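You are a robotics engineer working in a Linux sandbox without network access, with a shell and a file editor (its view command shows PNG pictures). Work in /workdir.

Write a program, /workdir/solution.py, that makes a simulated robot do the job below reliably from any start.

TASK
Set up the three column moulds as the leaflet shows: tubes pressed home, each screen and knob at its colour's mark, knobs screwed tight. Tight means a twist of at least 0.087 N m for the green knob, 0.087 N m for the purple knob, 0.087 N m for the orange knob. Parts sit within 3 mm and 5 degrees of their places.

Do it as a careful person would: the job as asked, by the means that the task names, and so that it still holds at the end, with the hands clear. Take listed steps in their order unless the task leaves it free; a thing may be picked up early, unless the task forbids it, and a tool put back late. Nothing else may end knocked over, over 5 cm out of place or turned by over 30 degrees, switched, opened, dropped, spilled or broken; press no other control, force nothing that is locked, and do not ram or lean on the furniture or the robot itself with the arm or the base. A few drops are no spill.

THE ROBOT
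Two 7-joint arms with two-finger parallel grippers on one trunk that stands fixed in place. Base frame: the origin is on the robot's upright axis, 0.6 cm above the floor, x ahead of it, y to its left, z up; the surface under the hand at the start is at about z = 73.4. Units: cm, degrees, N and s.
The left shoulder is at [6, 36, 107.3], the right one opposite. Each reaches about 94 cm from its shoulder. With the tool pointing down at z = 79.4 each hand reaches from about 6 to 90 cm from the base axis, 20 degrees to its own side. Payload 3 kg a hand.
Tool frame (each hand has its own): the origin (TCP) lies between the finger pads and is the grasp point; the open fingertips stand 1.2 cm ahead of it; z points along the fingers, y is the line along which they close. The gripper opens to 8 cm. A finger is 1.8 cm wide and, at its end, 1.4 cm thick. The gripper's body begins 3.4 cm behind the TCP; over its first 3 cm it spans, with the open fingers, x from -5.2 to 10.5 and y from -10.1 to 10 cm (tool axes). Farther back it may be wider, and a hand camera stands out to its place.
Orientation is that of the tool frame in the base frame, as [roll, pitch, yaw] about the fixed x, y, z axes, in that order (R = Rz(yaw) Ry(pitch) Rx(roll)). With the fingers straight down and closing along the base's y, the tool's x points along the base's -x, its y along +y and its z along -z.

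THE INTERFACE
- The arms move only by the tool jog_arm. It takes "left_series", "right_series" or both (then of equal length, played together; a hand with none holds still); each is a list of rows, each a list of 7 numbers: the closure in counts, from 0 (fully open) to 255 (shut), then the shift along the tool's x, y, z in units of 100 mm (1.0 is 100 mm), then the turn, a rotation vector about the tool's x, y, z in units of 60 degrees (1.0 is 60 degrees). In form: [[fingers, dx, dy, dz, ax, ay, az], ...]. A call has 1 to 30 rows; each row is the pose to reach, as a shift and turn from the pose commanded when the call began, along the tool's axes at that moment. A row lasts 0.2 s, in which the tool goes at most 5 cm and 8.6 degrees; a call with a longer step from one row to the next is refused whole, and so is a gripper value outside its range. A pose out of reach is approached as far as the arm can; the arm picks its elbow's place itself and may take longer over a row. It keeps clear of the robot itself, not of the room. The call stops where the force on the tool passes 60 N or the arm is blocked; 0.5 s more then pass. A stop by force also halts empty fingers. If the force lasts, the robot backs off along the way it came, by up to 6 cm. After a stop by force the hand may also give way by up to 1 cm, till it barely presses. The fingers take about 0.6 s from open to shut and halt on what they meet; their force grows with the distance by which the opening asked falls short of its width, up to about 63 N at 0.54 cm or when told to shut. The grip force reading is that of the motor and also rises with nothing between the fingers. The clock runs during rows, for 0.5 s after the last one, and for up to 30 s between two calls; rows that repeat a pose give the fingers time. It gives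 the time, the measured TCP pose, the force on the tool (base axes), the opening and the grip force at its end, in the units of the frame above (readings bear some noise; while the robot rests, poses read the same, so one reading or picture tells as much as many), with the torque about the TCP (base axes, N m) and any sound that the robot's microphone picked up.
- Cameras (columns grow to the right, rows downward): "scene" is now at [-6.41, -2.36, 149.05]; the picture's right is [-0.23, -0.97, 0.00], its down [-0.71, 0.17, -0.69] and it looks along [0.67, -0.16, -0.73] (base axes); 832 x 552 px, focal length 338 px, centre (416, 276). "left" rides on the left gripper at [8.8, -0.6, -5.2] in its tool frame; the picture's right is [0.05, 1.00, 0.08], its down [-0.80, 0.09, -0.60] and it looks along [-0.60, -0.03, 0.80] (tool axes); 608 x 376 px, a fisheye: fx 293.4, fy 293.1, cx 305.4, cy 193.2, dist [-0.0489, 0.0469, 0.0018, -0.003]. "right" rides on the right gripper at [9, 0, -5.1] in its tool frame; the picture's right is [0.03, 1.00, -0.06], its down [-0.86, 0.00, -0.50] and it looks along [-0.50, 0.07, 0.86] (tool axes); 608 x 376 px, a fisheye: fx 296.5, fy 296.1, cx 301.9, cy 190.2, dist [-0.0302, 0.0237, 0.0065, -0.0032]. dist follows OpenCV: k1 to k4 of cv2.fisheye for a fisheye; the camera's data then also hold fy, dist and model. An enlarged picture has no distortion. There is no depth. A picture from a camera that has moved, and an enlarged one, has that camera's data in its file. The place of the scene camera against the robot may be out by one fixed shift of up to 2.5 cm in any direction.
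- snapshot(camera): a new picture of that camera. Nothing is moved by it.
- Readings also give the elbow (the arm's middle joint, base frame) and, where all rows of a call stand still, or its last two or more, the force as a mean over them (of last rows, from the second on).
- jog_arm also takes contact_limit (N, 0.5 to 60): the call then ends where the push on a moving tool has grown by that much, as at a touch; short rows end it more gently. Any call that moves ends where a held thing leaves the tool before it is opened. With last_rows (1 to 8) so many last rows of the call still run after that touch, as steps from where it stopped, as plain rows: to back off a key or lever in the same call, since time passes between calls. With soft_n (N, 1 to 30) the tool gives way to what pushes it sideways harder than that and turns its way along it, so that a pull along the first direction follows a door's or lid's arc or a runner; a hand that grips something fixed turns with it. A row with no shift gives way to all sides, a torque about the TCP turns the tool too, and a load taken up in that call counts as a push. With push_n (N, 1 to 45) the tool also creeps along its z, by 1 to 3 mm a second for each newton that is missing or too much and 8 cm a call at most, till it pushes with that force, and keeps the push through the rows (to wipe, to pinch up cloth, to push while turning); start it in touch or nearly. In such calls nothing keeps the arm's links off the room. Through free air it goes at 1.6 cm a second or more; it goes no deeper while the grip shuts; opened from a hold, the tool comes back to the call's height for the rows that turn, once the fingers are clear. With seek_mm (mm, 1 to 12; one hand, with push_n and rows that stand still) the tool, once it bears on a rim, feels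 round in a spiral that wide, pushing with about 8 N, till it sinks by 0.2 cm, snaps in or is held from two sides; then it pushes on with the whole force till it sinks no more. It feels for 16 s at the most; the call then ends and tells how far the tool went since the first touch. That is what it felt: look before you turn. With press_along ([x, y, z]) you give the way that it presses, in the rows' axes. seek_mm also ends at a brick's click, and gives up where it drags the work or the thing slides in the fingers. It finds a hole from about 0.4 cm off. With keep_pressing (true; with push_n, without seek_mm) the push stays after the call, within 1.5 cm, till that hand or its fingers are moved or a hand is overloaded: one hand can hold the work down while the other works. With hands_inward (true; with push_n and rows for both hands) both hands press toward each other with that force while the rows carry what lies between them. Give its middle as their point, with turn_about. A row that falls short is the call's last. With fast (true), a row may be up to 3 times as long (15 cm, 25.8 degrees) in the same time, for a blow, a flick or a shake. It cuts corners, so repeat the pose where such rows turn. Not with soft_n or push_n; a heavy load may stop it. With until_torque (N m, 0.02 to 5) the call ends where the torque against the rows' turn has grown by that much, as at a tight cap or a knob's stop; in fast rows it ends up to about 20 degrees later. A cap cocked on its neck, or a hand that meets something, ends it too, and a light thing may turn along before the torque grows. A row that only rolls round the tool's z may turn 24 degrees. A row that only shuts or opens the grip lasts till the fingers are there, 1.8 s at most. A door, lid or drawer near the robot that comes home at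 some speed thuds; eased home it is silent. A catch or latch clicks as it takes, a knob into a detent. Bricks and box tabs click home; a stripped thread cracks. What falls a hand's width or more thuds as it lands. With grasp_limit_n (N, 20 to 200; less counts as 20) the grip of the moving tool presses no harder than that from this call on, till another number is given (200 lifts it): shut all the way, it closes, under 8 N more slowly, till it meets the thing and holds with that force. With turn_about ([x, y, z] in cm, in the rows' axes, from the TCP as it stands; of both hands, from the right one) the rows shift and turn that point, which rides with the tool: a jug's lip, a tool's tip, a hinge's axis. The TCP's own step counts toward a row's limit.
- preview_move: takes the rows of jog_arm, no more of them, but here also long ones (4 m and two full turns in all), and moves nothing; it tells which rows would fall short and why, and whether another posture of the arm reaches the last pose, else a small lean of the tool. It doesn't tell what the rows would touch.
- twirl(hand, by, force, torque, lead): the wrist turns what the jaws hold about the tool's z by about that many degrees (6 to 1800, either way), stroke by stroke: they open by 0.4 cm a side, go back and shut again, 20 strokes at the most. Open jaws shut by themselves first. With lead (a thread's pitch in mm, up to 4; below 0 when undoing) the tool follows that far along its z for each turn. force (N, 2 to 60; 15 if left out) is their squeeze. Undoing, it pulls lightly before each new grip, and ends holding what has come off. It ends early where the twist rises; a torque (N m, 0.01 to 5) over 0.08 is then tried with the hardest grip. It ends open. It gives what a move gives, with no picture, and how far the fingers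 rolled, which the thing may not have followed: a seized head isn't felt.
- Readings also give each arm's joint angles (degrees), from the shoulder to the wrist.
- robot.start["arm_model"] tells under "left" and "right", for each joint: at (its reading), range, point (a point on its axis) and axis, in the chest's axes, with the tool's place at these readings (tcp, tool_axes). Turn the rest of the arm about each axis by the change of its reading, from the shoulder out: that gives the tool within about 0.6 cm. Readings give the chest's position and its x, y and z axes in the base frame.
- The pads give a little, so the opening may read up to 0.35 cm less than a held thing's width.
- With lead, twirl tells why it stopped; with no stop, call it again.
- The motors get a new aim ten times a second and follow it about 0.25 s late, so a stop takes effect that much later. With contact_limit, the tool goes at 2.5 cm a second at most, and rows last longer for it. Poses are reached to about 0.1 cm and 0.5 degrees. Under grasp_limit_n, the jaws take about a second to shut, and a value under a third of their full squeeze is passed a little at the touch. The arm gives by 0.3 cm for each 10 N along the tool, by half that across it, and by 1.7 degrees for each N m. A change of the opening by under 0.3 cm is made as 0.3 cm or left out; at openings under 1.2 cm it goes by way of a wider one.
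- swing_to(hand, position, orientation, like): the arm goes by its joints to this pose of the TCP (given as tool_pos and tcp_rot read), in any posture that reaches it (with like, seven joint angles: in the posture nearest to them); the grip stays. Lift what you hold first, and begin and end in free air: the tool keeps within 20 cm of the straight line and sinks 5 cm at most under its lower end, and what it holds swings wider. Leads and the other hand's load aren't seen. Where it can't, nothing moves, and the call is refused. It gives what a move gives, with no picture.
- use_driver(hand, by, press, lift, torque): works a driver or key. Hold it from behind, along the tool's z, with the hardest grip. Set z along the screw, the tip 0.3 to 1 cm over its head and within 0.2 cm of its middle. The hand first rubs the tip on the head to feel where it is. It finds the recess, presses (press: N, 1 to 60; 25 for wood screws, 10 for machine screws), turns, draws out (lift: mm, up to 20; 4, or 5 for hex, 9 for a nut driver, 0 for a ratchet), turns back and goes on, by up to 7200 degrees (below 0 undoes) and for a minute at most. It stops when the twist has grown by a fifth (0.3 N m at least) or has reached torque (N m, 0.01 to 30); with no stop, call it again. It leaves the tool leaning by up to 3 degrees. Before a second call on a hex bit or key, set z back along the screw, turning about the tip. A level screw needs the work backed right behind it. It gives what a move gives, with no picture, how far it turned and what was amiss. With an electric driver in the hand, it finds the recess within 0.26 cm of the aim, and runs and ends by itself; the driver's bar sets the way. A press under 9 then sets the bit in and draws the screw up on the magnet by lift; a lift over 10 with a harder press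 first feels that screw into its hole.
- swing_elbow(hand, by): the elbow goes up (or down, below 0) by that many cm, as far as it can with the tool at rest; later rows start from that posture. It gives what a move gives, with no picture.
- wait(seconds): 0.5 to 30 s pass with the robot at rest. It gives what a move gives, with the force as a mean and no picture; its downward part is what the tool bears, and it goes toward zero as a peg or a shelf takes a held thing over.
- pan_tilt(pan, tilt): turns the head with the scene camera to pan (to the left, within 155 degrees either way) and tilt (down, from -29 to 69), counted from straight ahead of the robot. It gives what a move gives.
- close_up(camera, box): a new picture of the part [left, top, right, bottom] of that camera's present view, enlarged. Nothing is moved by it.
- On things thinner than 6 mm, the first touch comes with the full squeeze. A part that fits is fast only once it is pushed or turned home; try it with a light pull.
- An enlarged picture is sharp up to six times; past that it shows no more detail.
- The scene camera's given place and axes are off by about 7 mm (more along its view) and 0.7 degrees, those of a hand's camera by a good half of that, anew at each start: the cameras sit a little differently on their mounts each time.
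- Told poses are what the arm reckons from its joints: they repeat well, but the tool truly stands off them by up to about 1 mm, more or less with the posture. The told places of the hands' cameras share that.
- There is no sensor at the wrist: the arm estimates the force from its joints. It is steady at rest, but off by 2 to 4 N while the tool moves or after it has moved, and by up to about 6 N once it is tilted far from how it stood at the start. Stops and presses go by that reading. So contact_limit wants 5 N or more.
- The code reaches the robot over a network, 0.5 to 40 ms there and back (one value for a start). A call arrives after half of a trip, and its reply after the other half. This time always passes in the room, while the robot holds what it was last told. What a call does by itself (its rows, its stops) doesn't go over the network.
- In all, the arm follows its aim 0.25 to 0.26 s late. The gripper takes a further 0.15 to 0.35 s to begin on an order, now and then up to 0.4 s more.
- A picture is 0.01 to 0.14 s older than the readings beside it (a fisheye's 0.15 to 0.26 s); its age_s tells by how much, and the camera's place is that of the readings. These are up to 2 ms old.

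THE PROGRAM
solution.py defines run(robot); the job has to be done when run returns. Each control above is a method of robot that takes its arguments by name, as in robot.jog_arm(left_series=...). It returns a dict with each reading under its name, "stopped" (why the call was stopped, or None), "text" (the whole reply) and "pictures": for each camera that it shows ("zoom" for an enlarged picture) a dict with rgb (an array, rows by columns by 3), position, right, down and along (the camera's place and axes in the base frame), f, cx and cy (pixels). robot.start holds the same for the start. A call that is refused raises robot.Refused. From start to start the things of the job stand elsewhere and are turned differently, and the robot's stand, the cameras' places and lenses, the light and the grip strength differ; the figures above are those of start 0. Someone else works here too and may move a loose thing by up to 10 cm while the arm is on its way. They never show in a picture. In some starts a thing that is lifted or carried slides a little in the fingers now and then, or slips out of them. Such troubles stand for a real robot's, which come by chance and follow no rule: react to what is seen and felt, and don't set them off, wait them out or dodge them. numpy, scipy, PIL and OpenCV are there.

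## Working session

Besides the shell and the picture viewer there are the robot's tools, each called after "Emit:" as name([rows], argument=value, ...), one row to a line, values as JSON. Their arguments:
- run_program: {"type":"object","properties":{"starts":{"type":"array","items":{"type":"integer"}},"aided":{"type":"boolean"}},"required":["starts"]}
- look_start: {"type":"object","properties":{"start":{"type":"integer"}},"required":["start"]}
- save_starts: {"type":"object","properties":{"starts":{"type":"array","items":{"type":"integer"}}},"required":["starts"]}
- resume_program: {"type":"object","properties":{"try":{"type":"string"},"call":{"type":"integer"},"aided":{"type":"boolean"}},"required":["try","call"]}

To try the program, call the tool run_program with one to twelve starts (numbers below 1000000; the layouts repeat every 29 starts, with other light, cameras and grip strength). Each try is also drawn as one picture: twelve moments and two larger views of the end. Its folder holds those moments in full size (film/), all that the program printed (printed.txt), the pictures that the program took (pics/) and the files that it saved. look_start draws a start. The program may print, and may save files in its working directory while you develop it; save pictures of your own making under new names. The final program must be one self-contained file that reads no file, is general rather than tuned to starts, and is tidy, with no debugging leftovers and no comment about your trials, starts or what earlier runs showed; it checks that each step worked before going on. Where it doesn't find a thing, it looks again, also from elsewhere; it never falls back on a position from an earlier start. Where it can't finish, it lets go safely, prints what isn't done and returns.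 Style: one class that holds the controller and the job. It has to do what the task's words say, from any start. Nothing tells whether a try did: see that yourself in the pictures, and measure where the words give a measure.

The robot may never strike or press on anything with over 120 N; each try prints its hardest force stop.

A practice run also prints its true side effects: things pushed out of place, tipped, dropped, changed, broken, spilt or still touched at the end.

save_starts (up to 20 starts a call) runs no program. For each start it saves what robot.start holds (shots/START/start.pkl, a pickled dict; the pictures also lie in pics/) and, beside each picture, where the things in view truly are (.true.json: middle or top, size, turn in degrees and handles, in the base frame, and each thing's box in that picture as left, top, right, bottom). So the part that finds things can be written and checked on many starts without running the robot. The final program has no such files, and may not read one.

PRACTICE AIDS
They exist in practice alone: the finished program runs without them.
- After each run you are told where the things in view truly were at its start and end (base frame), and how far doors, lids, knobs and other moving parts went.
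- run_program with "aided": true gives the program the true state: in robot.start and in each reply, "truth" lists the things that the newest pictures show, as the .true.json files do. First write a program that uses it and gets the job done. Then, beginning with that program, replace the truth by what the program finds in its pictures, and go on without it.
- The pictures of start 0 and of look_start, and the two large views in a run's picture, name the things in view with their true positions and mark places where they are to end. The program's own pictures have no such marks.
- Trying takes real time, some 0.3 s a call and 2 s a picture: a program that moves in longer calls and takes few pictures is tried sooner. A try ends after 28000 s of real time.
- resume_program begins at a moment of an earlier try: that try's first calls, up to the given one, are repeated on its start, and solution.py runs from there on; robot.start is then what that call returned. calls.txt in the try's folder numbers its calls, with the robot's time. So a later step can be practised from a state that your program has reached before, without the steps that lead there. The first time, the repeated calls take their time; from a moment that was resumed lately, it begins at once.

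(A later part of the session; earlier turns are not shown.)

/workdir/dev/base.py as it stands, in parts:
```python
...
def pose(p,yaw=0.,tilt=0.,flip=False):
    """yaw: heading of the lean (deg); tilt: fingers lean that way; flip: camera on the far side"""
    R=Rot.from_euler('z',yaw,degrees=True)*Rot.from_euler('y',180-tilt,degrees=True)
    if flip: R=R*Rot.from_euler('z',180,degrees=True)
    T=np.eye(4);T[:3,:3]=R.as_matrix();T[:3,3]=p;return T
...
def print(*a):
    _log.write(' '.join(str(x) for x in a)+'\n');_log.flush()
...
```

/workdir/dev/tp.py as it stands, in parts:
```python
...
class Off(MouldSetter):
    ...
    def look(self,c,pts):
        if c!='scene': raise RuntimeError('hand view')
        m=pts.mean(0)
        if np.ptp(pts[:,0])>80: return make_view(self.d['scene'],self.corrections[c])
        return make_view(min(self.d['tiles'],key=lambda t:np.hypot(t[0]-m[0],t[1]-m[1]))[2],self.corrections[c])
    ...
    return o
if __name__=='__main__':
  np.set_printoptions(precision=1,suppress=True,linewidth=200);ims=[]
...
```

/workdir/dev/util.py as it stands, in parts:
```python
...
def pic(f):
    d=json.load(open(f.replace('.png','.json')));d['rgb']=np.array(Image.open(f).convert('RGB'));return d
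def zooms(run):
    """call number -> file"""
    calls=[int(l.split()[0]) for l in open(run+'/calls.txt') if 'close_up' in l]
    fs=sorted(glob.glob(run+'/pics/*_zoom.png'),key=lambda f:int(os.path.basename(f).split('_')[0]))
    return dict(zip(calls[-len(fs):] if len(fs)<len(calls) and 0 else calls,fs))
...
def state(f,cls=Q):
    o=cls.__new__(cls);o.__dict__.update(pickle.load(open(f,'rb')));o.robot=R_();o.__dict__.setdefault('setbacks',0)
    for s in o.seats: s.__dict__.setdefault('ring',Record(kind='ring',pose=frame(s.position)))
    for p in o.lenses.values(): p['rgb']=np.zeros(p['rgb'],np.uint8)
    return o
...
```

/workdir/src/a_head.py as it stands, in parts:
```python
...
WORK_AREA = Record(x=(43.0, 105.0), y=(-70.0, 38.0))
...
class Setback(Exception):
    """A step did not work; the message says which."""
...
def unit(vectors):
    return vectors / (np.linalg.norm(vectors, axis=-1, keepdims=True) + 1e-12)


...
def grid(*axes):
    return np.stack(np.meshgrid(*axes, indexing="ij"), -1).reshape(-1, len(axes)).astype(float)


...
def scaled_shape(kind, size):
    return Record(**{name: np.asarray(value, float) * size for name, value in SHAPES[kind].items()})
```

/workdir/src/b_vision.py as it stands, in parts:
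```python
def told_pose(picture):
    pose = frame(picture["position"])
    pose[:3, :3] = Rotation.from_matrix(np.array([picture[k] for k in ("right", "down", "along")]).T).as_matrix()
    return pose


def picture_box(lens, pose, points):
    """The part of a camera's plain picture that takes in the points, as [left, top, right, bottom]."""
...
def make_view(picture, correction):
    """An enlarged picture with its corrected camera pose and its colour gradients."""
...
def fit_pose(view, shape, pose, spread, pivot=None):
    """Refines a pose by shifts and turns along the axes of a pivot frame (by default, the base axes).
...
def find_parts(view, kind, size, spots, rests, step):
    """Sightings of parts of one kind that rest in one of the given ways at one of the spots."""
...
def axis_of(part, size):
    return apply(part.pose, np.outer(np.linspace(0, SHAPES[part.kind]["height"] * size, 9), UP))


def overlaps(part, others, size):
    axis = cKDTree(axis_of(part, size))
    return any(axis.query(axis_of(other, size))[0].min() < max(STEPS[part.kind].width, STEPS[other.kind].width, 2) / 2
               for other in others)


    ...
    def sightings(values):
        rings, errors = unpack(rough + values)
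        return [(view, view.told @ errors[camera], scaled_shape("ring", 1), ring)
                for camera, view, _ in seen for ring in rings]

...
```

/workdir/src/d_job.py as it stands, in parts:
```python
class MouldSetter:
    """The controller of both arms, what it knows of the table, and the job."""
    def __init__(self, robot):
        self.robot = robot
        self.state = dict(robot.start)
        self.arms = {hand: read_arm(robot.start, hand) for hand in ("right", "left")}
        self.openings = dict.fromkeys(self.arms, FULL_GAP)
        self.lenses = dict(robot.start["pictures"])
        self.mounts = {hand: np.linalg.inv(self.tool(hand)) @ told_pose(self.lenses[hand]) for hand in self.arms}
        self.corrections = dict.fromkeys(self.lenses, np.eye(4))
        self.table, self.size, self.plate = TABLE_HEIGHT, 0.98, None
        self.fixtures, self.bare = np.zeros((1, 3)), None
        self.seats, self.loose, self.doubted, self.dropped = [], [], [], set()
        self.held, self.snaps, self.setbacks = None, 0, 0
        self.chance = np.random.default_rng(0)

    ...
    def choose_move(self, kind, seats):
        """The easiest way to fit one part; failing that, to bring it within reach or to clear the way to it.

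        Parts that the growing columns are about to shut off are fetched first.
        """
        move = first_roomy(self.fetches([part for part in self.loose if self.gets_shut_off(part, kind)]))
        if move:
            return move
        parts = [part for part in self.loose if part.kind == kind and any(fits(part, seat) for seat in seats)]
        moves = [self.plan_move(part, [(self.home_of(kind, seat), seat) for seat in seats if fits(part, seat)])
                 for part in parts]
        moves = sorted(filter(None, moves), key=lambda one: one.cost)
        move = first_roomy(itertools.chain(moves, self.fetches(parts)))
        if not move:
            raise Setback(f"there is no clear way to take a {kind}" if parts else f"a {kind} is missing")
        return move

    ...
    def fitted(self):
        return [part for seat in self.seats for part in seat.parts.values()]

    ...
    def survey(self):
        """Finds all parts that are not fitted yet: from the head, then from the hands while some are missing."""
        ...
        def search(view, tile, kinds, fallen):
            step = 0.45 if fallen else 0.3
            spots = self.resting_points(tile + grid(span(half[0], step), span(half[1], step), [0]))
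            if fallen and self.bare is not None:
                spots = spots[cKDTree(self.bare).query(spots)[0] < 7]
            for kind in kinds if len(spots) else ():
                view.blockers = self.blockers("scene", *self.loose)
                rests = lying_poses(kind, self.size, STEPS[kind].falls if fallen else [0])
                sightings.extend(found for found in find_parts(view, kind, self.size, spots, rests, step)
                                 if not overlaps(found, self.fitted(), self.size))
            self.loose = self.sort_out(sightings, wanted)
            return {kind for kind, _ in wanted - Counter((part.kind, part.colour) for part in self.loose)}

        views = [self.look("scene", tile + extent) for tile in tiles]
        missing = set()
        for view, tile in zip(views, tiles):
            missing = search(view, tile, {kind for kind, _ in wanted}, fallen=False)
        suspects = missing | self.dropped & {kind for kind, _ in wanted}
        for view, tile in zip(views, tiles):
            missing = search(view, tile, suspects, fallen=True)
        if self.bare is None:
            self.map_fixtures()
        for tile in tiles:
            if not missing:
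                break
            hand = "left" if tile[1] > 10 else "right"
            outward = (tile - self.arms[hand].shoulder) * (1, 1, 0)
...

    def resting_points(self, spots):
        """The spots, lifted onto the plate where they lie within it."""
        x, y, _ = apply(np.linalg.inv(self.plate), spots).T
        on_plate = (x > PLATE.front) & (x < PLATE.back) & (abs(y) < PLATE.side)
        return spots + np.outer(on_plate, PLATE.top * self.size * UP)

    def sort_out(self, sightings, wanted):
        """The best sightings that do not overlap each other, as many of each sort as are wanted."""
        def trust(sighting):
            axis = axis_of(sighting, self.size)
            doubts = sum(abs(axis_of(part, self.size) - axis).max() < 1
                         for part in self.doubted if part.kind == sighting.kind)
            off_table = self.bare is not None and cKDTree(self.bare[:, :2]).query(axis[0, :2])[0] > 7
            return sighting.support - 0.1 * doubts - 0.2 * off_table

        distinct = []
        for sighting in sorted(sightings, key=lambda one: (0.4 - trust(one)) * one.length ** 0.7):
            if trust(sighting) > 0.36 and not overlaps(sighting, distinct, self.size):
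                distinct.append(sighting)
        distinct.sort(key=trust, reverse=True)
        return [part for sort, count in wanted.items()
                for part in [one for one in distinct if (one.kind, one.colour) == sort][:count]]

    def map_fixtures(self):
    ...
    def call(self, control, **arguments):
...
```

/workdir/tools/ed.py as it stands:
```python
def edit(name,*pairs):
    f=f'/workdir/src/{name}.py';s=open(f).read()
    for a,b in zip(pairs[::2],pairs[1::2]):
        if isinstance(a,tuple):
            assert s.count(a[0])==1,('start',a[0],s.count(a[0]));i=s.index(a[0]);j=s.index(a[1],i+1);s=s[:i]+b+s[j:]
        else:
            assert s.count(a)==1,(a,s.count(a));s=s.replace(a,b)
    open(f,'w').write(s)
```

View /workdir/runs/049_start73/film.png

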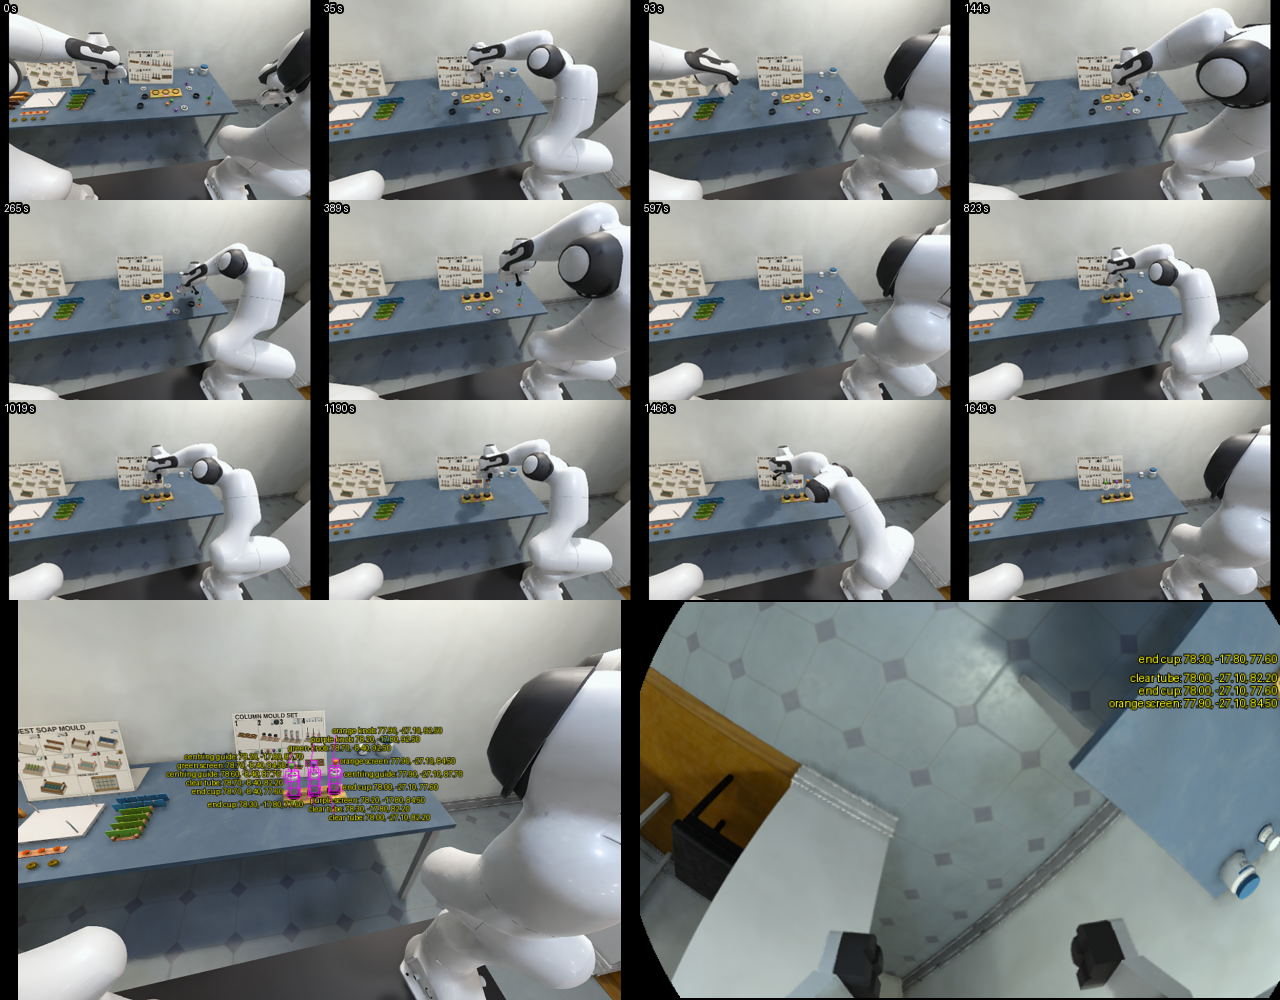

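```bash
cd /workdir; sed -n 1,290p src/b_vision.py
```

```text
def told_pose(picture):
    pose = frame(picture["position"])
    pose[:3, :3] = Rotation.from_matrix(np.array([picture[k] for k in ("right", "down", "along")]).T).as_matrix()
    return pose


def picture_box(lens, pose, points):
    """The part of a camera's plain picture that takes in the points, as [left, top, right, bottom]."""
    local = (points - pose[:3, 3]) @ pose[:3, :3]
    off_axis = np.radians(angle_between(local, UP))
    radius = off_axis * np.polyval([*lens["dist"][::-1], 1], off_axis ** 2) if "dist" in lens else np.tan(off_axis)
    pixels = (lens["cx"], lens["cy"]) + lens["f"] * radius[:, None] * unit(local[:, :2])
    size = np.array(np.shape(lens["rgb"])[1::-1])
    low = np.clip(pixels.min(0) - 3, 0, size - 30)
    return np.r_[low, np.clip(pixels.max(0) + 3, low + 30, size)].round().astype(int).tolist()


def make_view(picture, correction):
    """An enlarged picture with its corrected camera pose and its colour gradients."""
    rgb = np.asarray(picture["rgb"], np.float32)
    tone = cv2.GaussianBlur(np.log(rgb + 25), (0, 0), 1.0)
    gx, gy = (cv2.Sobel(tone, cv2.CV_32F, *order, scale=1 / 8) for order in ((1, 0), (0, 1)))
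    grain = max(float(np.percentile(np.sqrt((gx ** 2 + gy ** 2).sum(2)), 30)), 0.0015)
    told = told_pose(picture)
    return Record(told=told, pose=told @ correction, f=picture["f"], rgb=rgb, gx=gx, gy=gy, grain=grain,
                  centre=np.array([picture["cx"], picture["cy"]]) - 0.5, fields={}, blockers=[])


def project(view, points, camera=None):
    camera = view.pose if camera is None else camera
    local = (points - camera[:3, 3]) @ camera[:3, :3]
    return view.centre + view.f * local[..., :2] / np.maximum(local[..., 2:], 0.1)


def in_picture(view, pixels):
    return ((pixels > 3) & (pixels < np.array(view.rgb.shape[1::-1]) - 4)).all(-1)


def sample(image, pixels):
    flat = pixels.reshape(-1, 2)
    padded = np.zeros((-(-len(flat) // 1024) * 1024, 2), np.float32)
    padded[:len(flat)] = np.clip(flat, -9, 9999)
    values = cv2.remap(image, padded.reshape(-1, 1024, 2), None, cv2.INTER_LINEAR)
    return values.reshape(len(padded), -1)[:len(flat)].reshape(*pixels.shape[:-1], -1)


def tone_at(view, points):
    """The typical log colour at these points."""
    return np.log(np.median(sample(view.rgb, project(view, points)), axis=0) + 8)


def hue_match(tone, colour):
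    """1 for a strong colour of just that hue, about 0 for a grey."""
    tint = tone - tone.mean()
    return tint @ HUES[colour] / max(np.linalg.norm(tint), 0.3)


def hidden(points, eye, solids):
    """Which points the solids of a round thing hide from the eye, all in that thing's frame."""
    ray = unit(eye - points)
    rise = np.where(abs(ray[:, 2]) < 1e-6, 1e-6, ray[:, 2])
    nearest = -(points[:, :2] * ray[:, :2]).sum(1) / ((ray[:, :2] ** 2).sum(1) + 1e-12)
    result = np.zeros(len(points), bool)
    for inner, outer, low, high in solids:
        a, b = (low + 0.02 - points[:, 2]) / rise, (high - 0.02 - points[:, 2]) / rise
        enter, leave = np.maximum(np.minimum(a, b), 0), np.maximum(a, b)
        first, last, least = (np.linalg.norm(points[:, :2] + t[:, None] * ray[:, :2], axis=1)
                              for t in (enter, leave, np.clip(nearest, enter, leave)))
        result |= (leave > enter) & (least < outer - 0.02) & (np.maximum(first, last) > inner + 0.02)
    return result


def outline(shape, eye, step):
    """Points on the edges of a shape that an eye in its frame can see, and the edges' directions there."""
    points, tangents = [], []
    facing, distance = np.arctan2(eye[1], eye[0]), np.hypot(eye[0], eye[1])
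    for radius, height in shape.rims:
        points.append(circle(radius, height, max(6, int(2 * np.pi * max(radius, 0.6) / step)), facing))
        tangents.append(np.cross(UP, points[-1]) / radius)
    for (radius, low, high), side in itertools.product(shape.walls, (-1, 1)):
        if distance > 1.05 * radius:
            angle = facing + side * np.arccos(radius / distance)
            heights = np.linspace(low, high, int((high - low) / step) + 3)[1:-1]
            points.append(grid([radius * np.cos(angle)], [radius * np.sin(angle)], heights))
            tangents.append(np.tile(UP, (len(heights), 1)))
    points, tangents = np.vstack(points), np.vstack(tangents)
    seen = ~hidden(points, eye, shape.solids)
    return points[seen], tangents[seen]


def visible_outline(view, camera, shape, pose, step):
    """The outline without what lies outside the picture or behind the view's blockers."""
    points, tangents = outline(shape, apply(np.linalg.inv(pose), camera[:3, 3]), step)
    seen = in_picture(view, project(view, apply(pose, points), camera))
    for blocker, solids in view.blockers:
        inverse = np.linalg.inv(blocker)
        seen &= ~hidden(apply(inverse @ pose, points), apply(inverse, camera[:3, 3]), solids)
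    return points[seen], tangents[seen], (seen.mean(), seen.sum() * step)


def pixels_and_normals(view, points, tangents, camera=None):
    pixels = project(view, points, camera)
    along = unit(project(view, points + 0.02 * tangents, camera) - pixels)
    return pixels, along[..., ::-1] * (-1, 1)


def edge_field(view, blur):
    """At each pixel, the doubled direction of the edge nearby, as long as that edge is distinct."""
    blur = max(0.6, round(blur * 2) / 2)
    if blur not in view.fields:
        xx, yy, xy = (cv2.GaussianBlur((a * b).sum(2), (0, 0), blur)
                      for a, b in ((view.gx, view.gx), (view.gy, view.gy), (view.gx, view.gy)))
        view.fields[blur] = np.dstack([xx - yy, 2 * xy]) / (xx + yy + (2.5 * view.grain) ** 2)[..., None]
    return view.fields[blur]


def match(view, shape, poses, step):
    """How well the picture's edges agree with the shape at each of many poses, which lie a step apart."""
    local = (np.linalg.inv(view.pose) @ poses).astype(np.float32)
    eyes = -np.einsum("nji,nj->ni", local[:, :3, :3], local[:, :3, 3])
    eye = np.array([np.median(np.hypot(eyes[:, 0], eyes[:, 1])), 0, np.median(eyes[:, 2])])
    points, tangents = (a.T.astype(np.float32) for a in outline(shape, eye, shape.radius / 4))
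    facing = frame(turn=np.outer(np.degrees(np.arctan2(eyes[:, 1], eyes[:, 0])), UP))
    local = local @ facing.astype(np.float32)
    field = edge_field(view, 0.35 * step * view.f / np.linalg.norm(eye))
    scores = []
    for some in np.array_split(local, len(local) // 1000 + 1):
        turn = some[:, :3, :3].reshape(-1, 3)
        at = (turn @ points).reshape(len(some), 3, -1) + some[:, :3, 3:]
        along = (turn @ tangents).reshape(at.shape)
        flat = at[:, :2] / np.maximum(at[:, 2:], 0.1)
        dx, dy = (along[:, k] - flat[:, k] * along[:, 2] for k in (0, 1))
        seen = sample(field, np.swapaxes(flat, 1, 2) * view.f + view.centre.astype(np.float32))
        agreement = (seen[..., 0] * (dy * dy - dx * dx) - seen[..., 1] * 2 * dx * dy) / (dx * dx + dy * dy + 1e-9)
        scores.append(agreement.mean(1))
    return np.concatenate(scores)


def peaks(scores, poses, count, apart):
    """The best-scoring poses that lie apart from each other."""
    scores, best = scores.copy(), []
    while len(best) < count and scores.max() > 0.15:
        best.append(poses[scores.argmax()])
        scores[np.linalg.norm(poses[:, :3, 3] - best[-1][:3, 3], axis=1) < apart] = 0
    return best


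def edges_near(view, pixels, normals, width):
    """Offsets along each normal at which the picture has an edge of that direction, and their strengths."""
    offsets = span(width + 1, 0.5)
    at = pixels[:, None] + offsets[:, None] * normals[:, None]
    gx, gy = sample(view.gx, at), sample(view.gy, at)
    nx, ny = normals[:, 0, None, None], normals[:, 1, None, None]
    strength = np.linalg.norm(gx * nx + gy * ny, axis=2) / view.grain
    skew = np.linalg.norm(gx * ny - gy * nx, axis=2)[:, 2:-2] / view.grain
    before, here, after = strength[:, :-4], strength[:, 2:-2], strength[:, 4:]
    is_edge = (here >= strength[:, 1:-3]) & (here > strength[:, 3:-1]) & (here > 2.5) & (here > 2 * skew)
    fine = np.clip(0.5 * (before - after) / np.minimum(before - 2 * here + after, -1e-9), -0.5, 0.5)
    return np.where(is_edge, offsets[2:-2] + fine, 1e4), np.clip(here, 1, 30)


def fit(sightings, spread, widths=(0.25, 0.15, 0.1, 0.06)):
    """Adjusts values, expected within `spread` of zero, till outlines lie on the pictures' edges.

    sightings(values) lists (view, camera pose, shape, pose). Gives the values and, for each sighting,
    the share of its visible outline that lies on an edge, and the share and length that are visible.
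    """
    values, prior = np.zeros(len(spread)), np.diag(1 / np.square(spread))
    for width in widths:
        nudged = [sightings(values + 1e-4 * row) for row in np.eye(len(values))]
        terms, visible = {}, []
        for k, (view, camera, shape, pose) in enumerate(sightings(values)):
            points, tangents, share = visible_outline(view, camera, shape, pose, shape.radius / 16)
            visible.append(share)
            if len(points) < 8:
                continue
            pixels, normals = pixels_and_normals(view, apply(pose, points), tangents @ pose[:3, :3].T, camera)
            cm = np.maximum((apply(pose, points) - camera[:3, 3]) @ camera[:3, 2], 3)[:, None] / view.f
            offsets, strengths = edges_near(view, pixels, normals, max(2.0, width / np.median(cm)))
            slopes = np.stack([((project(view, apply(other[k][3], points), other[k][1]) - pixels) * normals).sum(1)
                               for other in nudged], 1) / 1e-4
            terms[k] = (slopes * cm, offsets * cm, 2 * np.log(strengths), np.maximum(width / 2.5, 0.8 * cm))
        change, support = np.zeros(len(values)), np.zeros(len(visible))
        for _ in range(6):
            normal, pull = prior.copy(), -prior @ (values + change)
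            for k, (slopes, offsets, merit, scale) in terms.items():
                misses = offsets - (slopes @ change)[:, None]
                miss = np.take_along_axis(misses, ((misses / scale) ** 2 - merit).argmin(1)[:, None], 1)
                weighted = slopes / (1 + (miss / scale) ** 2) ** 2 / 0.06 ** 2
                normal += weighted.T @ slopes
                pull += weighted.T @ miss[:, 0]
                support[k] = np.mean(abs(miss) < 1.5 * scale)
            change += np.linalg.solve(normal, pull)
        values += change
    return values, support, np.array(visible)


def fit_pose(view, shape, pose, spread, pivot=None):
    """Refines a pose by shifts and turns along the axes of a pivot frame (by default, the base axes).

    The camera may truly be a little nearer or farther than it is thought to be.
    """
    pivot = frame(pose[:3, 3]) if pivot is None else pivot
    relative, ray = np.linalg.inv(pivot) @ pose, unit(apply(pose, shape.height / 2 * UP) - view.pose[:3, 3])

    def moved(values):
        return pivot @ frame(values[:3], values[3:6]) @ relative

    values, support, visible = fit(lambda v: [(view, frame(v[6] * ray) @ view.pose, shape, moved(v))],
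                                   np.maximum([*spread, 0.1], 1e-3))
    return Record(pose=moved(values), support=support[0], visible=visible[0, 0], length=visible[0, 1])


def locate(view, shape, pose, spread, pivot=None):
    """Finds a thing that is expected within about twice the spread of a pose."""
    pivot = frame(pose[:3, 3]) if pivot is None else pivot
    fine = np.repeat((0.15, 2 if shape.height > 5 else 4), 3)
    steps = grid(*(span(2 * value, step) for value, step in zip(spread, fine)))
    poses = pivot @ frame(steps[:, :3], steps[:, 3:]) @ np.linalg.inv(pivot) @ pose
    found = [fit_pose(view, shape, start, spread, pivot)
             for start in [pose] + peaks(match(view, shape, poses, 0.15), poses, 3, 0.3)]
    best = max(found, key=lambda sighting: sighting.support)
    return best if best.support > found[0].support + 0.05 else found[0]


def colour_of(view, shape, pose):
    tone = tone_at(view, apply(pose, circle(*shape.paint)))
    colour = max(HUES, key=lambda name: hue_match(tone, name))
    return colour if hue_match(tone, colour) > 0.55 else None


def lying_poses(kind, size, tilts):
    """Poses of a part whose lowest point touches the level z = 0, with its axis so tilted, at all headings."""
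    shape, poses = scaled_shape(kind, size), []
    radii, heights = shape.rims.T
    for tilt in tilts:
        sine, cosine = np.sin(np.radians(tilt)), np.cos(np.radians(tilt))
        tilted = frame((-shape.paint[1] * sine, 0, (radii * sine - heights * cosine).max()), (0, tilt, 0))
        step = 360 if tilt % 180 == 0 else 7.5 if shape.height > 5 else 15 if sine > 0.5 else 45
        poses += [frame(turn=heading * UP) @ tilted for heading in np.arange(0, 180 if kind == "tube" else 360, step)]
    return np.array(poses)


def table_spread(kind, pose, shift):
    """How far a loose part may be from where it is thought to be, in shifts and turns."""
    level = abs(pose[2, 2])
    if level > 0.999:
        return (shift, shift, 0.03, 0, 0, 0)
    if level > 0.8:
        return (shift, shift, 0.03, 3, 3, 0)
    return (shift, shift, 0.03, 0, 0, 2 + 30 / SHAPES[kind]["height"])


def find_parts(view, kind, size, spots, rests, step):
    """Sightings of parts of one kind that rest in one of the given ways at one of the spots."""
    shape, sightings = scaled_shape(kind, size), []
    places = frame(spots)
    scores = np.array([match(view, shape, places @ rest, step) for rest in rests])
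    for place in peaks(scores.max(0), places, 8, 1.5):
        near = np.linalg.norm(spots - place[:3, 3], axis=1) < 1
        starts = (places[near][scores[:, near].argmax(1)] @ rests)[np.argsort(-scores[:, near].max(1))]
        # A knob's outline is much alike at all headings, so each of them is tried where its colour shows.
        starts = [pose for pose in starts if colour_of(view, shape, pose)] if kind == "knob" else starts[:3]
        tried = [(fit_pose(view, shape, pose, table_spread(kind, pose, 0.4)), pose) for pose in starts]
        resting = [found for found, pose in tried if abs(tilt_of(found.pose) - tilt_of(pose)) < 7]
        if not resting:
            continue
        found = max(resting, key=lambda sighting: sighting.support)
        found.kind, found.colour = kind, colour_of(view, shape, found.pose) if kind in COLOURED else None
        shade = tone_at(view, apply(found.pose, circle(*shape.paint))).max() - np.log(np.median(view.rgb) + 8)
        too_light = kind == "cup" and len(rests) > 1 and shade > -0.15
        if is_convincing(found) and found.visible > 0.7 and (found.colour or kind not in COLOURED) and not too_light:
            sightings.append(found)
    return sightings


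def is_convincing(sighting):
    faint = sighting.kind == "tube" or sighting.kind in COLOURED and sighting.pose[2, 2] < 0.8
    return sighting.support > (0.48 if faint else 0.58)


def axis_of(part, size):
    return apply(part.pose, np.outer(np.linspace(0, SHAPES[part.kind]["height"] * size, 9), UP))


def overlaps(part, others, size):
    axis = cKDTree(axis_of(part, size))
    return any(axis.query(axis_of(other, size))[0].min() < max(STEPS[part.kind].width, STEPS[other.kind].width, 2) / 2
               for other in others)
```

```bash
cd /workdir; for f in runs/0{22,28,33,37,49}_*/log.txt; do grep -m1 SURVEY $f | python3 -c "
import sys,re
l=sys.stdin.read()
print('$f'[5:-8], l.split()[0], [re.sub(r'.*\] (0\.\d\d).*?(FALLEN)?( \[.*)?$',r'\1\2',p.strip()) for p in l.split(';') if 'tube' in p], 'FALLEN' in l)"; done | awk '{printf "%s | ", $0} NR%2==0{print ""}'; echo; grep -H SURVEY runs/0{22,28,33,37,49}_*/log.txt | grep -o "^[^ ]*\|[a-z]* \[[^]]*\] 0\.[0-9]* FALLEN" | tr '\n' ' ' | sed 's/runs/\n/g' | grep FALLEN | cut -c1-150
cat > dev/rs.py <<'EOF'
"""rs.py run call : replays the survey that ended at that call"""
from util import *
import warnings;warnings.filterwarnings('ignore')
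class Rs(Q):
    def look(self,c,pts):
        if c!='scene': raise RuntimeError('hand view')
        box=picture_box(self.lenses[c],told_pose(self.lenses[c])@self.corrections[c],pts)
        mid=unit(pts.mean(0)-told_pose(self.lenses[c])[:3,3]);wide=np.ptp(pts[:,0])>80
        best=None
        for n in sorted(self.z,key=lambda n:(n>self.at,abs(n-self.at))):
            d=json.load(open(self.z[n].replace('.png','.json')))
            if d['position'][2]<140: continue
            d['rgb']=None;T=told_pose(d)@self.corrections[c];L=(pts-T[:3,3])@T[:3,:3];u=(d['cx'],d['cy'])+d['f']*L[:,:2]/L[:,2:]
            size=np.array(Image.open(self.z[n]).size)
            if (u.min(0)>-10).all() and (u.max(0)<size+10).all() and (np.ptp(u,axis=0)/size).max()>0.85: best=n;break
        if best is None: raise RuntimeError('no view')
        return make_view(pic(self.z[best]),self.corrections[c])
    def travel(self,h,g): self.hands+=1;raise Setback('offline')
    def find_on(self,seat): return []
    def sort_out(self,s,w): self.all=s;return super().sort_out(s,w)
def load(run,at):
    o=state('/workdir/runs/%s/state_%04d.pkl'%(run,at),Rs);o.z=zooms('/workdir/runs/'+run);o.at=at;o.hands=0;return o
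if __name__=='__main__':
    for at in map(int,sys.argv[2:]):
        o=load(sys.argv[1],at)
        if at<60: o.bare=None
        t=time.time();o.survey();print('%.0fs'%(time.time()-t),'hands',o.hands)
        for s in o.all:
            if s.kind=='tube': print('  ',s.pose[:3,3],s.pose[:3,2],'%.2f vis %.2f len %.0f'%(s.support,s.visible,s.length))
EOF
cd dev; timeout 400 python3 rs.py 049_start73 53 273 | cut -c1-200
```

```text
022_start0 [52 ['0.79', '0.74', '0.70'] False | 022_start10 [52 ['0.79', '0.78', '0.65'] False | 
022_start13 [53 ['0.83', '0.82', '0.76'] False | 022_start2 [52 ['0.76', '0.74', '0.64'] False | 
022_start3 [52 ['0.73', '0.70', '0.62'] False | 022_start5 [52 ['0.79', '0.75', '0.72'] False | 
022_start7 [53 ['0.87', '0.77', '0.65'] False | 022_start8 [52 ['0.77', '0.76', '0.75'] False | 
028_start30 [53 ['0.76', '0.75', '0.73'] False | 028_start33 [53 ['0.84', '0.84', '0.67'] False | 
028_start35 [53 ['0.82', '0.74', '0.74'] False | 028_start38 [53 ['0.89', '0.83', '0.82'] False | 
028_start40 [53 ['0.75', '0.73', '0.73'] False | 028_start43 [53 ['0.82', '0.79', '0.76'] False | 
028_start46 [53 ['0.78', '0.62', '0.62'] False | 028_start48 [53 ['0.81', '0.64', '0.60'] False | 
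033_start58 [53 ['0.85', '0.82', '0.71'] False | 033_start60 [53 ['0.80', '0.73', '0.67'] False | 
033_start63 [53 ['0.80', '0.72', '0.70'] False | 033_start65 [53 ['0.90', '0.86', '0.60'] False | 
033_start66 [53 ['0.78', '0.70', '0.61'] False | 033_start68 [52 ['0.85', '0.83', '0.64'] False | 
033_start71 [54 ['0.75', '0.75', '0.71'] False | 033_start72 [53 ['0.81', '0.76', '0.69'] False | 
033_start74 [53 ['0.75', '0.73', '0.71'] False | 033_start75 [53 ['0.81', '0.72', '0.68'] False | 
033_start76 [53 ['0.78', '0.75', '0.56'] False | 033_start77 [53 ['0.81', '0.71', '0.71'] False | 
037_start27 [53 ['0.76', '0.73', '0.66'] False | 037_start49 [53 ['0.78', '0.74', '0.70'] False | 
037_start50 [53 ['0.62', '0.60', '0.57'] False | 037_start51 [53 ['0.71', '0.70', '0.65'] False | 
037_start52 [54 ['0.75', '0.73', '0.70'] False | 037_start53 [53 ['0.82', '0.74', '0.70'] False | 
037_start54 [53 ['0.75', '0.71', '0.70'] False | 037_start55 [53 ['0.78', '0.77', '0.75'] False | 
037_start56 [53 ['0.82', '0.78', '0.73'] False | 037_start57 [53 ['0.80', '0.78', '0.72'] False | 
037_start61 [53 ['0.78', '0.75', '0.68'] False | 037_start62 [53 ['0.88', '0.85', '0.76'] False | 
049_start106 [52 ['0.82', '0.75', '0.73'] False | 049_start107 [52 ['0.76', '0.72', '0.57'] False | 
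049_start127 [53 ['0.82', '0.82', '0.78'] False | 049_start156 [53 ['0.81', '0.80', '0.77'] False | 
049_start67 [53 ['0.81', '0.81', '0.79'] False | 049_start70 [53 ['0.86', '0.74', '0.73'] False | 
049_start73 [53 ['0.76', '0.75FALLEN', '0.74FALLEN'] True | 049_start78 [53 ['0.78', '0.78', '0.72'] False | 
049_start84 [53 ['0.71', '0.65', '0.64'] False | 049_start88 [53 ['0.76', '0.71', '0.70'] False | 
049_start93 [53 ['0.77', '0.75', '0.74'] False | 049_start98 [53 ['0.79', '0.78', '0.78'] False | 

/022_start13/log.txt:[128 cup [ 72.5 -10.8] 0.70 FALLEN 
/022_start13/log.txt:[361 screen [ 63.7 -23.4] 0.62 FALLEN 
/022_start2/log.txt:[245 screen [ 85.2 -39.3] 0.63 FALLEN 
/022_start2/log.txt:[257 screen [ 85.2 -39.3] 0.63 FALLEN 
/022_start2/log.txt:[269 screen [ 85.2 -39.3] 0.63 FALLEN 
/022_start2/log.txt:[281 screen [ 85.2 -39.3] 0.64 FALLEN 
/022_start2/log.txt:[350 screen [ 85.2 -39.3] 0.64 FALLEN 
/022_start2/log.txt:[388 screen [ 85.2 -39.3] 0.65 FALLEN 
/022_start2/log.txt:[426 screen [ 85.2 -39.3] 0.65 FALLEN 
/022_start2/log.txt:[464 screen [ 85.2 -39.3] 0.62 FALLEN cup [74.9 -5.8] 0.66 FALLEN 
/022_start3/log.txt:[358 screen [ 64.3 -25.2] 0.69 FALLEN 
/022_start3/log.txt:[381 screen [ 64.3 -25.2] 0.68 FALLEN 
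/022_start3/log.txt:[404 screen [ 64.3 -25.2] 0.69 FALLEN 
/022_start3/log.txt:[427 knob [ 71.2 -15.4] 0.86 FALLEN screen [ 64.3 -25.2] 0.68 FALLEN 
/022_start3/log.txt:[502 knob [ 71.2 -15.4] 0.85 FALLEN screen [ 64.3 -25.2] 0.67 FALLEN 
/022_start3/log.txt:[512 knob [ 71.2 -15.4] 0.85 FALLEN screen [ 64.3 -25.2] 0.68 FALLEN 
/022_start3/log.txt:[522 knob [ 71.2 -15.4] 0.86 FALLEN screen [ 64.3 -25.2] 0.69 FALLEN 
/022_start3/log.txt:[592 knob [ 71.2 -15.4] 0.84 FALLEN screen [ 64.3 -25.2] 0.68 FALLEN 
/022_start3/log.txt:[602 knob [ 71.2 -15.4] 0.84 FALLEN screen [ 64.3 -25.2] 0.68 FALLEN 
/022_start3/log.txt:[612 knob [ 71.2 -15.4] 0.84 FALLEN screen [ 64.3 -25.2] 0.68 FALLEN 
/022_start5/log.txt:[357 screen [ 75.5 -35. ] 0.68 FALLEN 
/022_start7/log.txt:[158 tube [ 63.1 -49.3] 0.74 FALLEN 
/022_start7/log.txt:[329 guide [ 69.8 -48.5] 0.83 FALLEN 
/022_start7/log.txt:[442 guide [ 69.8 -48.5] 0.83 FALLEN 
/022_start7/log.txt:[452 guide [ 69.8 -48.5] 0.83 FALLEN 
/022_start7/log.txt:[462 guide [ 69.8 -48.5] 0.83 FALLEN 
/022_start7/log.txt:[508 knob [67.  -5.5] 0.74 FALLEN guide [ 69.8 -48.5] 0.82 FALLEN 
/022_start7/log.txt:[520 knob [67.  -5.5] 0.75 FALLEN guide [ 69.8 -48.5] 0.83 FALLEN 
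/022_start7/log.txt:[532 knob [67.  -5.5] 0.71 FALLEN guide [ 69.8 -48.5] 0.83 FALLEN 
/022_start7/log.txt:[544 knob [67.  -5.5] 0.77 FALLEN guide [ 69.8 -48.5] 0.83 FALLEN 
/022_start8/log.txt:[315 screen [ 86.7 -39.9] 0.72 FALLEN 
/022_start8/log.txt:[713 screen [ 71.3 -44.2] 0.70 FALLEN 
/028_start33/log.txt:[360 guide [ 69.7 -16.7] 0.83 FALLEN 
/028_start35/log.txt:[363 screen [ 69.2 -41.2] 0.73 FALLEN 
/028_start35/log.txt:[405 screen [65.5 -5.8] 0.56 FALLEN 
/028_start35/log.txt:[568 knob [ 76.8 -52.9] 0.78 FALLEN 
/028_start38/log.txt:[173 tube [ 61.2 -16.6] 0.63 FALLEN 
/028_start38/log.txt:[372 screen [ 64. -25.] 0.57 FALLEN 
/028_start40/log.txt:[190 tube [ 73.6 -14.2] 0.70 FALLEN 
/028_start40/log.txt:[653 screen [ 68.2 -22. ] 0.51 FALLEN 
/028_start43/log.txt:[119 cup [61.1 17.8] 0.63 FALLEN 
/028_start43/log.txt:[182 cup [75.   2.4] 0.71 FALLEN 
/028_start43/log.txt:[221 cup [ 74.8 -38.3] 0.64 FALLEN 
/028_start43/log.txt:[255 cup [97.2 22.9] 0.59 FALLEN 
/028_start43/log.txt:[265 cup [101.3 -39. ] 0.59 FALLEN 
/028_start43/log.txt:[275 cup [101.2 -39. ] 0.60 FALLEN 
/028_start43/log.txt:[285 cup [97.2 22.9] 0.59 FALLEN 
/028_start43/log.txt:[465 cup [97.2 22.9] 0.58 FALLEN 
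/028_start43/log.txt:[590 cup [97.2 22.9] 0.60 FALLEN knob [ 72.2 -20.2] 0.82 FALLEN 
/028_start46/log.txt:[441 knob [ 67.5 -18.8] 0.72 FALLEN 
/028_start46/log.txt:[476 knob [ 69. -41.] 0.72 FALLEN 
/028_start48/log.txt:[194 tube [55.1 -3.3] 0.76 FALLEN 
/033_start74/log.txt:[207 tube [87.5 28. ] 0.72 FALLEN 
/049_start73/log.txt:[53 tube [ 94.5 -26.6] 0.75 FALLEN tube [100.5 -27.4] 0.74 FALLEN 
/049_start73/log.txt:[103 tube [ 93.9 -26.5] 0.66 FALLEN 
/049_start73/log.txt:[160 tube [ 93.9 -26.5] 0.67 FALLEN 
SURVEY missing set()  cup [64.   5.6] 0.91;  cup [75.   1.5] 0.91;  cup [ 70.3 -44.5] 0.82;  tube [81.6 19.3] 0.76;  tube [ 94.5 -26.6] 0.75 FALLEN [ 0.12  0.99 -0.  ];  tube [100.5 -27.4] 0.74 FALLEN
11s hands 0
   [63.43 18.71 74.84] [-0. -0.  1.] 0.64 vis 1.00 len 57
   [72.01 22.56 74.83] [-0.  0.  1.] 0.57 vis 1.00 len 57
   [63.43 18.64 74.83] [-0. -0.  1.] 0.68 vis 1.00 len 57
   [81.61 19.27 74.83] [-0.  0.  1.] 0.76 vis 1.00 len 57
   [ 62.55 -67.15  77.2 ] [ 0.6  0.8 -0. ] 0.51 vis 1.00 len 57
   [ 70.53 -71.7   77.2 ] [0.59 0.81 0.  ] 0.51 vis 1.00 len 57
   [ 66.83 -69.01  77.2 ] [0.59 0.81 0.  ] 0.49 vis 1.00 len 57
   [ 68.53 -70.24  77.2 ] [ 0.59  0.81 -0.  ] 0.50 vis 1.00 len 57
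   [ 63.92 -68.16  77.2 ] [ 0.6  0.8 -0. ] 0.49 vis 1.00 len 57
   [ 73.67 -14.02  78.69] [0.04 1.   0.  ] 0.51 vis 1.00 len 46
   [101.98 -57.59  77.2 ] [ 0.35  0.94 -0.  ] 0.49 vis 1.00 len 57
   [ 89.54 -52.27  77.2 ] [ 0.37  0.93 -0.  ] 0.51 vis 1.00 len 57
   [100.49 -27.69  77.21] [ 0.12  0.99 -0.  ] 0.73 vis 1.00 len 57
   [ 94.86 -26.96  77.2 ] [ 0.13  0.99 -0.  ] 0.61 vis 1.00 len 57
   [100.54 -27.36  77.2 ] [ 0.12  0.99 -0.  ] 0.74 vis 1.00 len 57
   [ 94.46 -26.6   77.2 ] [ 0.12  0.99 -0.  ] 0.75 vis 1.00 len 57
   [ 95.95 -26.8   77.21] [ 0.12  0.99 -0.  ] 0.62 vis 1.00 len 57
   [ 76.38 -14.13  78.69] [ 0.04  1.   -0.  ] 0.60 vis 1.00 len 46
   [ 96.   -16.04  77.2 ] [ 0.11  0.99 -0.  ] 0.74 vis 1.00 len 44
   [ 95.74 -16.28  77.19] [0.08 1.   0.  ] 0.62 vis 1.00 len 45
   [101.17  -5.33  77.2 ] [-0.04  1.    0.  ] 0.51 vis 1.00 len 51
   [103.38   5.4   77.21] [0.01 1.   0.  ] 0.52 vis 1.00 len 49
   [105.04   5.4   77.2 ] [-0.05  1.    0.  ] 0.54 vis 1.00 len 50
SURVEY missing set() green screen [ 67.  -55.5] 0.77;  guide [65.8 -7.8] 0.88;  guide [ 82.  -41.4] 0.86;  guide [ 57.4 -30. ] 0.85; green knob [ 66.9 -21.3] 0.87;  tube [72.  22.6] 0.60; purple scree
6s hands 0
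   [72.04 22.6  74.83] [-0. -0.  1.] 0.60 vis 1.00 len 57
   [71.67 22.53 74.83] [-0.  0.  1.] 0.58 vis 1.00 len 57
```

```bash
cd /workdir/dev; cat > /tmp/q.py <<'EOF'
import sys;sys.path.insert(0,'/workdir/dev')
from rs import *
Rs.log=lambda *a:None
o=load('049_start73',53);o.bare=None;o.survey()
for s in o.all:
    if s.pose[2,2]>.9 and s.pose[1,3]>12: print(s.kind,s.pose[:3,3],'%.2f vis %.2f len %.0f'%(s.support,s.visible,s.length))
EOF
python3 /tmp/q.py
```

```text
cup [72.47 21.43 74.75] 0.69 vis 1.00 len 45
tube [63.43 18.71 74.84] 0.64 vis 1.00 len 57
tube [72.01 22.56 74.83] 0.57 vis 1.00 len 57
tube [63.43 18.64 74.83] 0.68 vis 1.00 len 57
tube [81.61 19.27 74.83] 0.76 vis 1.00 len 57
```

```bash
cd /workdir && python3 - <<'EOF'
import sys;sys.path.insert(0,'tools')
from ed import edit
edit('b_vision',
"""                  centre=np.array([picture["cx"], picture["cy"]]) - 0.5, fields={}, blockers=[])
""",
"""                  centre=np.array([picture["cx"], picture["cy"]]) - 0.5, fields={}, blockers=[], picture=picture)
""",
"visible=visible[0, 0], length=visible[0, 1])", "visible=visible[0, 0], length=visible[0, 1], backdrop=False)")
edit('d_job',
"        self.fixtures, self.bare = np.zeros((1, 3)), None\n",
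"        self.fixtures, self.bare, self.first_pictures = np.zeros((1, 3)), None, {}\n",
"""                sightings.extend(found for found in find_parts(view, kind, self.size, spots, rests, step)
                                 if not overlaps(found, self.fitted(), self.size))
            self.loose = self.sort_out(sightings, wanted)
            return {kind for kind, _ in wanted - Counter((part.kind, part.colour) for part in self.loose)}
""",
"""                for found in find_parts(view, kind, self.size, spots, rests, step):
                    if not overlaps(found, self.fitted(), self.size):
                        found.backdrop = fallen and self.showed_at_first(found, tile)
                        sightings.append(found)
            self.loose = self.sort_out(sightings, wanted)
            certain = Counter((part.kind, part.colour) for part in self.loose if not part.backdrop)
            return {kind for kind, _ in wanted - certain}
""",
"""        for view, tile in zip(views, tiles):
            missing = search(view, tile, {kind for kind, _ in wanted}, fallen=False)
""",
"""        for view, tile in zip(views, tiles):
            self.first_pictures.setdefault(tuple(tile), view.picture)
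            missing = search(view, tile, {kind for kind, _ in wanted}, fallen=False)
""",
"""    def resting_points(self, spots):
""",
'''    def showed_at_first(self, sighting, tile):
        """Whether edges that look like a fallen part were there from the start, as those of the leaflet are."""
        view = make_view(self.first_pictures[tuple(tile)], self.corrections["scene"])
        before = fit_pose(view, scaled_shape(sighting.kind, self.size), sighting.pose, np.zeros(6))
        sighting.before = before.support  #dev
        return before.support > 0.75 * sighting.support

    def resting_points(self, spots):
''',
"return sighting.support - 0.1 * doubts - 0.2 * off_table", "return sighting.support - 0.1 * doubts - 0.2 * off_table - 0.3 * sighting.backdrop",
"""        return [part for sort, count in wanted.items()
                for part in [one for one in distinct if (one.kind, one.colour) == sort][:count]]
""",
"""        chosen = [part for sort, count in wanted.items()
                  for part in [one for one in distinct if (one.kind, one.colour) == sort][:count]]
        # A sighting that is left over is false, and must not rule out one that it overlaps.
        false = set(map(id, distinct)) - set(map(id, chosen))
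        return self.sort_out([one for one in sightings if id(one) not in false], wanted) if false else chosen
""",
"""        if not move:
            raise Setback(f"there is no clear way to take""",
"""        if not move:
            self.doubted += parts
            raise Setback(f"there is no clear way to take""")
EOF
python3 build.py; cat > dev/rs2.py <<'EOF'
"""rs2.py run call call...: replay surveys with the first pictures known; print fallen sightings"""
from rs import *
Rs.log=lambda *a:None
run=sys.argv[1];first=int(sorted(glob.glob('/workdir/runs/%s/state_*.pkl'%run))[0][-8:-4])
for at in map(int,sys.argv[2:]):
    try:
        o=load(run,at);old=list(o.loose)
        tiles=grid(np.linspace(*WORK_AREA.x,5)[1::2],np.linspace(*WORK_AREA.y,9)[1::2],[o.table]);half=(tiles[-1]-tiles[0])[:2]/(2,6)+0.5
        extent=grid((-half[0]-1,half[0]+1),(-half[1]-2,half[1]+2),(0,12))
        o.at=first;o.first_pictures={tuple(t):o.look('scene',t+extent).picture for t in tiles};o.at=at
        if at==first:o.bare=None
        if os.environ.get('DROP'): o.dropped=set(os.environ['DROP'].split())
        best=[];so=Rs.sort_out
        def keep(s,w):
            if len(s)>len(best): best[:]=s
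            return MouldSetter.sort_out(o,s,w)
        o.sort_out=keep
        t=time.time();o.survey()
    except Exception as e: print(run,at,'ERR',repr(e));continue
    same=lambda a,b:a.kind==b.kind and np.linalg.norm(axis_of(a,o.size).mean(0)-axis_of(b,o.size).mean(0))<1
    d=lambda p:'%s%s%s %.2f/%.2f'%(p.kind,p.pose[:2,3].round(0),'F' if p.pose[2,2]<.99 else '',p.support,getattr(p,'before',0))
    print(run,at,'%.0fs hands %d'%(time.time()-t,o.hands),'| fallen',[d(p) for p in o.loose if p.pose[2,2]<.99],'| lost',[d(p) for p in old if not any(same(p,q) for q in o.loose)],'| new',[d(p) for p in o.loose if not any(same(p,q) for q in old)],
      '| unflagged',[d(p) for p in best if p.pose[2,2]<.99 and not p.backdrop and not overlaps(p,o.loose,o.size)],'flagged',sum(p.backdrop for p in best),flush=True)
EOF
cd dev; printf '%s\n' "049_start73 53 103 160" "033_start74 207" "028_start38 173 372" "028_start40 190 653" "028_start48 194" "028_start46 441 476" "028_start43 119 182 221" "028_start35 363 405 568" "028_start33 360" | OMP_NUM_THREADS=1 timeout 560 xargs -P 2 -L 1 python3 rs2.py
```

```text
1645 lines
049_start73 53 6s hands 0 | fallen [] | lost ['tube[ 94. -27.]F 0.75/0.00', 'tube[101. -27.]F 0.74/0.00'] | new ['tube[63. 19.] 0.68/0.00', 'tube[72. 23.] 0.57/0.00'] | unflagged [] flagged 0
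033_start74 207 11s hands 0 | fallen ['tube[88. 28.]F 0.72/0.04'] | lost [] | new [] | unflagged [] flagged 7
049_start73 103 11s hands 0 | fallen [] | lost ['tube[ 94. -27.]F 0.66/0.00'] | new ['tube[72. 23.] 0.57/0.00'] | unflagged [] flagged 5
028_start38 173 11s hands 0 | fallen ['tube[ 61. -17.]F 0.79/0.10'] | lost [] | new [] | unflagged [] flagged 16
049_start73 160 12s hands 0 | fallen [] | lost ['tube[ 94. -27.]F 0.67/0.00'] | new ['tube[72. 23.] 0.57/0.00'] | unflagged [] flagged 0
028_start38 372 12s hands 8 | fallen [] | lost ['screen[ 64. -25.]F 0.57/0.00'] | new [] | unflagged [] flagged 2
028_start40 190 11s hands 0 | fallen [] | lost ['tube[ 74. -14.]F 0.70/0.00'] | new ['tube[ 68. -21.] 0.68/0.00'] | unflagged ['tube[ 74. -14.]F 0.51/0.31'] flagged 13
028_start48 194 16s hands 0 | fallen ['tube[55. -3.]F 0.76/0.00'] | lost [] | new [] | unflagged [] flagged 10
028_start40 653 13s hands 0 | fallen ['screen[ 68. -22.]F 0.51/0.09'] | lost [] | new [] | unflagged [] flagged 0
028_start43 119 11s hands 0 | fallen ['cup[80. -2.]F 0.89/0.09'] | lost ['cup[61. 18.]F 0.63/0.00'] | new ['cup[80. -2.]F 0.89/0.09'] | unflagged [] flagged 0
028_start43 182 11s hands 0 | fallen ['cup[80. -2.]F 0.80/0.08'] | lost ['cup[75.  2.]F 0.71/0.00'] | new ['cup[80. -2.]F 0.80/0.08'] | unflagged [] flagged 0
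028_start46 441 25s hands 0 | fallen ['knob[ 67. -19.]F 0.69/0.00'] | lost [] | new [] | unflagged [] flagged 1
028_start43 221 11s hands 0 | fallen ['cup[80. -2.]F 0.89/0.09'] | lost ['cup[ 75. -38.]F 0.64/0.00'] | new ['cup[80. -2.]F 0.89/0.09'] | unflagged [] flagged 0
028_start35 363 11s hands 8 | fallen [] | lost ['screen[ 69. -41.]F 0.73/0.00'] | new [] | unflagged [] flagged 0
028_start46 476 25s hands 0 | fallen ['knob[ 69. -41.]F 0.72/0.04'] | lost [] | new [] | unflagged [] flagged 1
028_start35 405 10s hands 0 | fallen ['screen[65. -6.]F 0.56/0.00'] | lost [] | new [] | unflagged [] flagged 0
028_start33 360 6s hands 0 | fallen ['guide[ 70. -17.]F 0.83/0.05'] | lost [] | new [] | unflagged [] flagged 0
028_start35 568 19s hands 0 | fallen ['knob[ 77. -53.]F 0.78/0.01'] | lost [] | new [] | unflagged [] flagged 1
```

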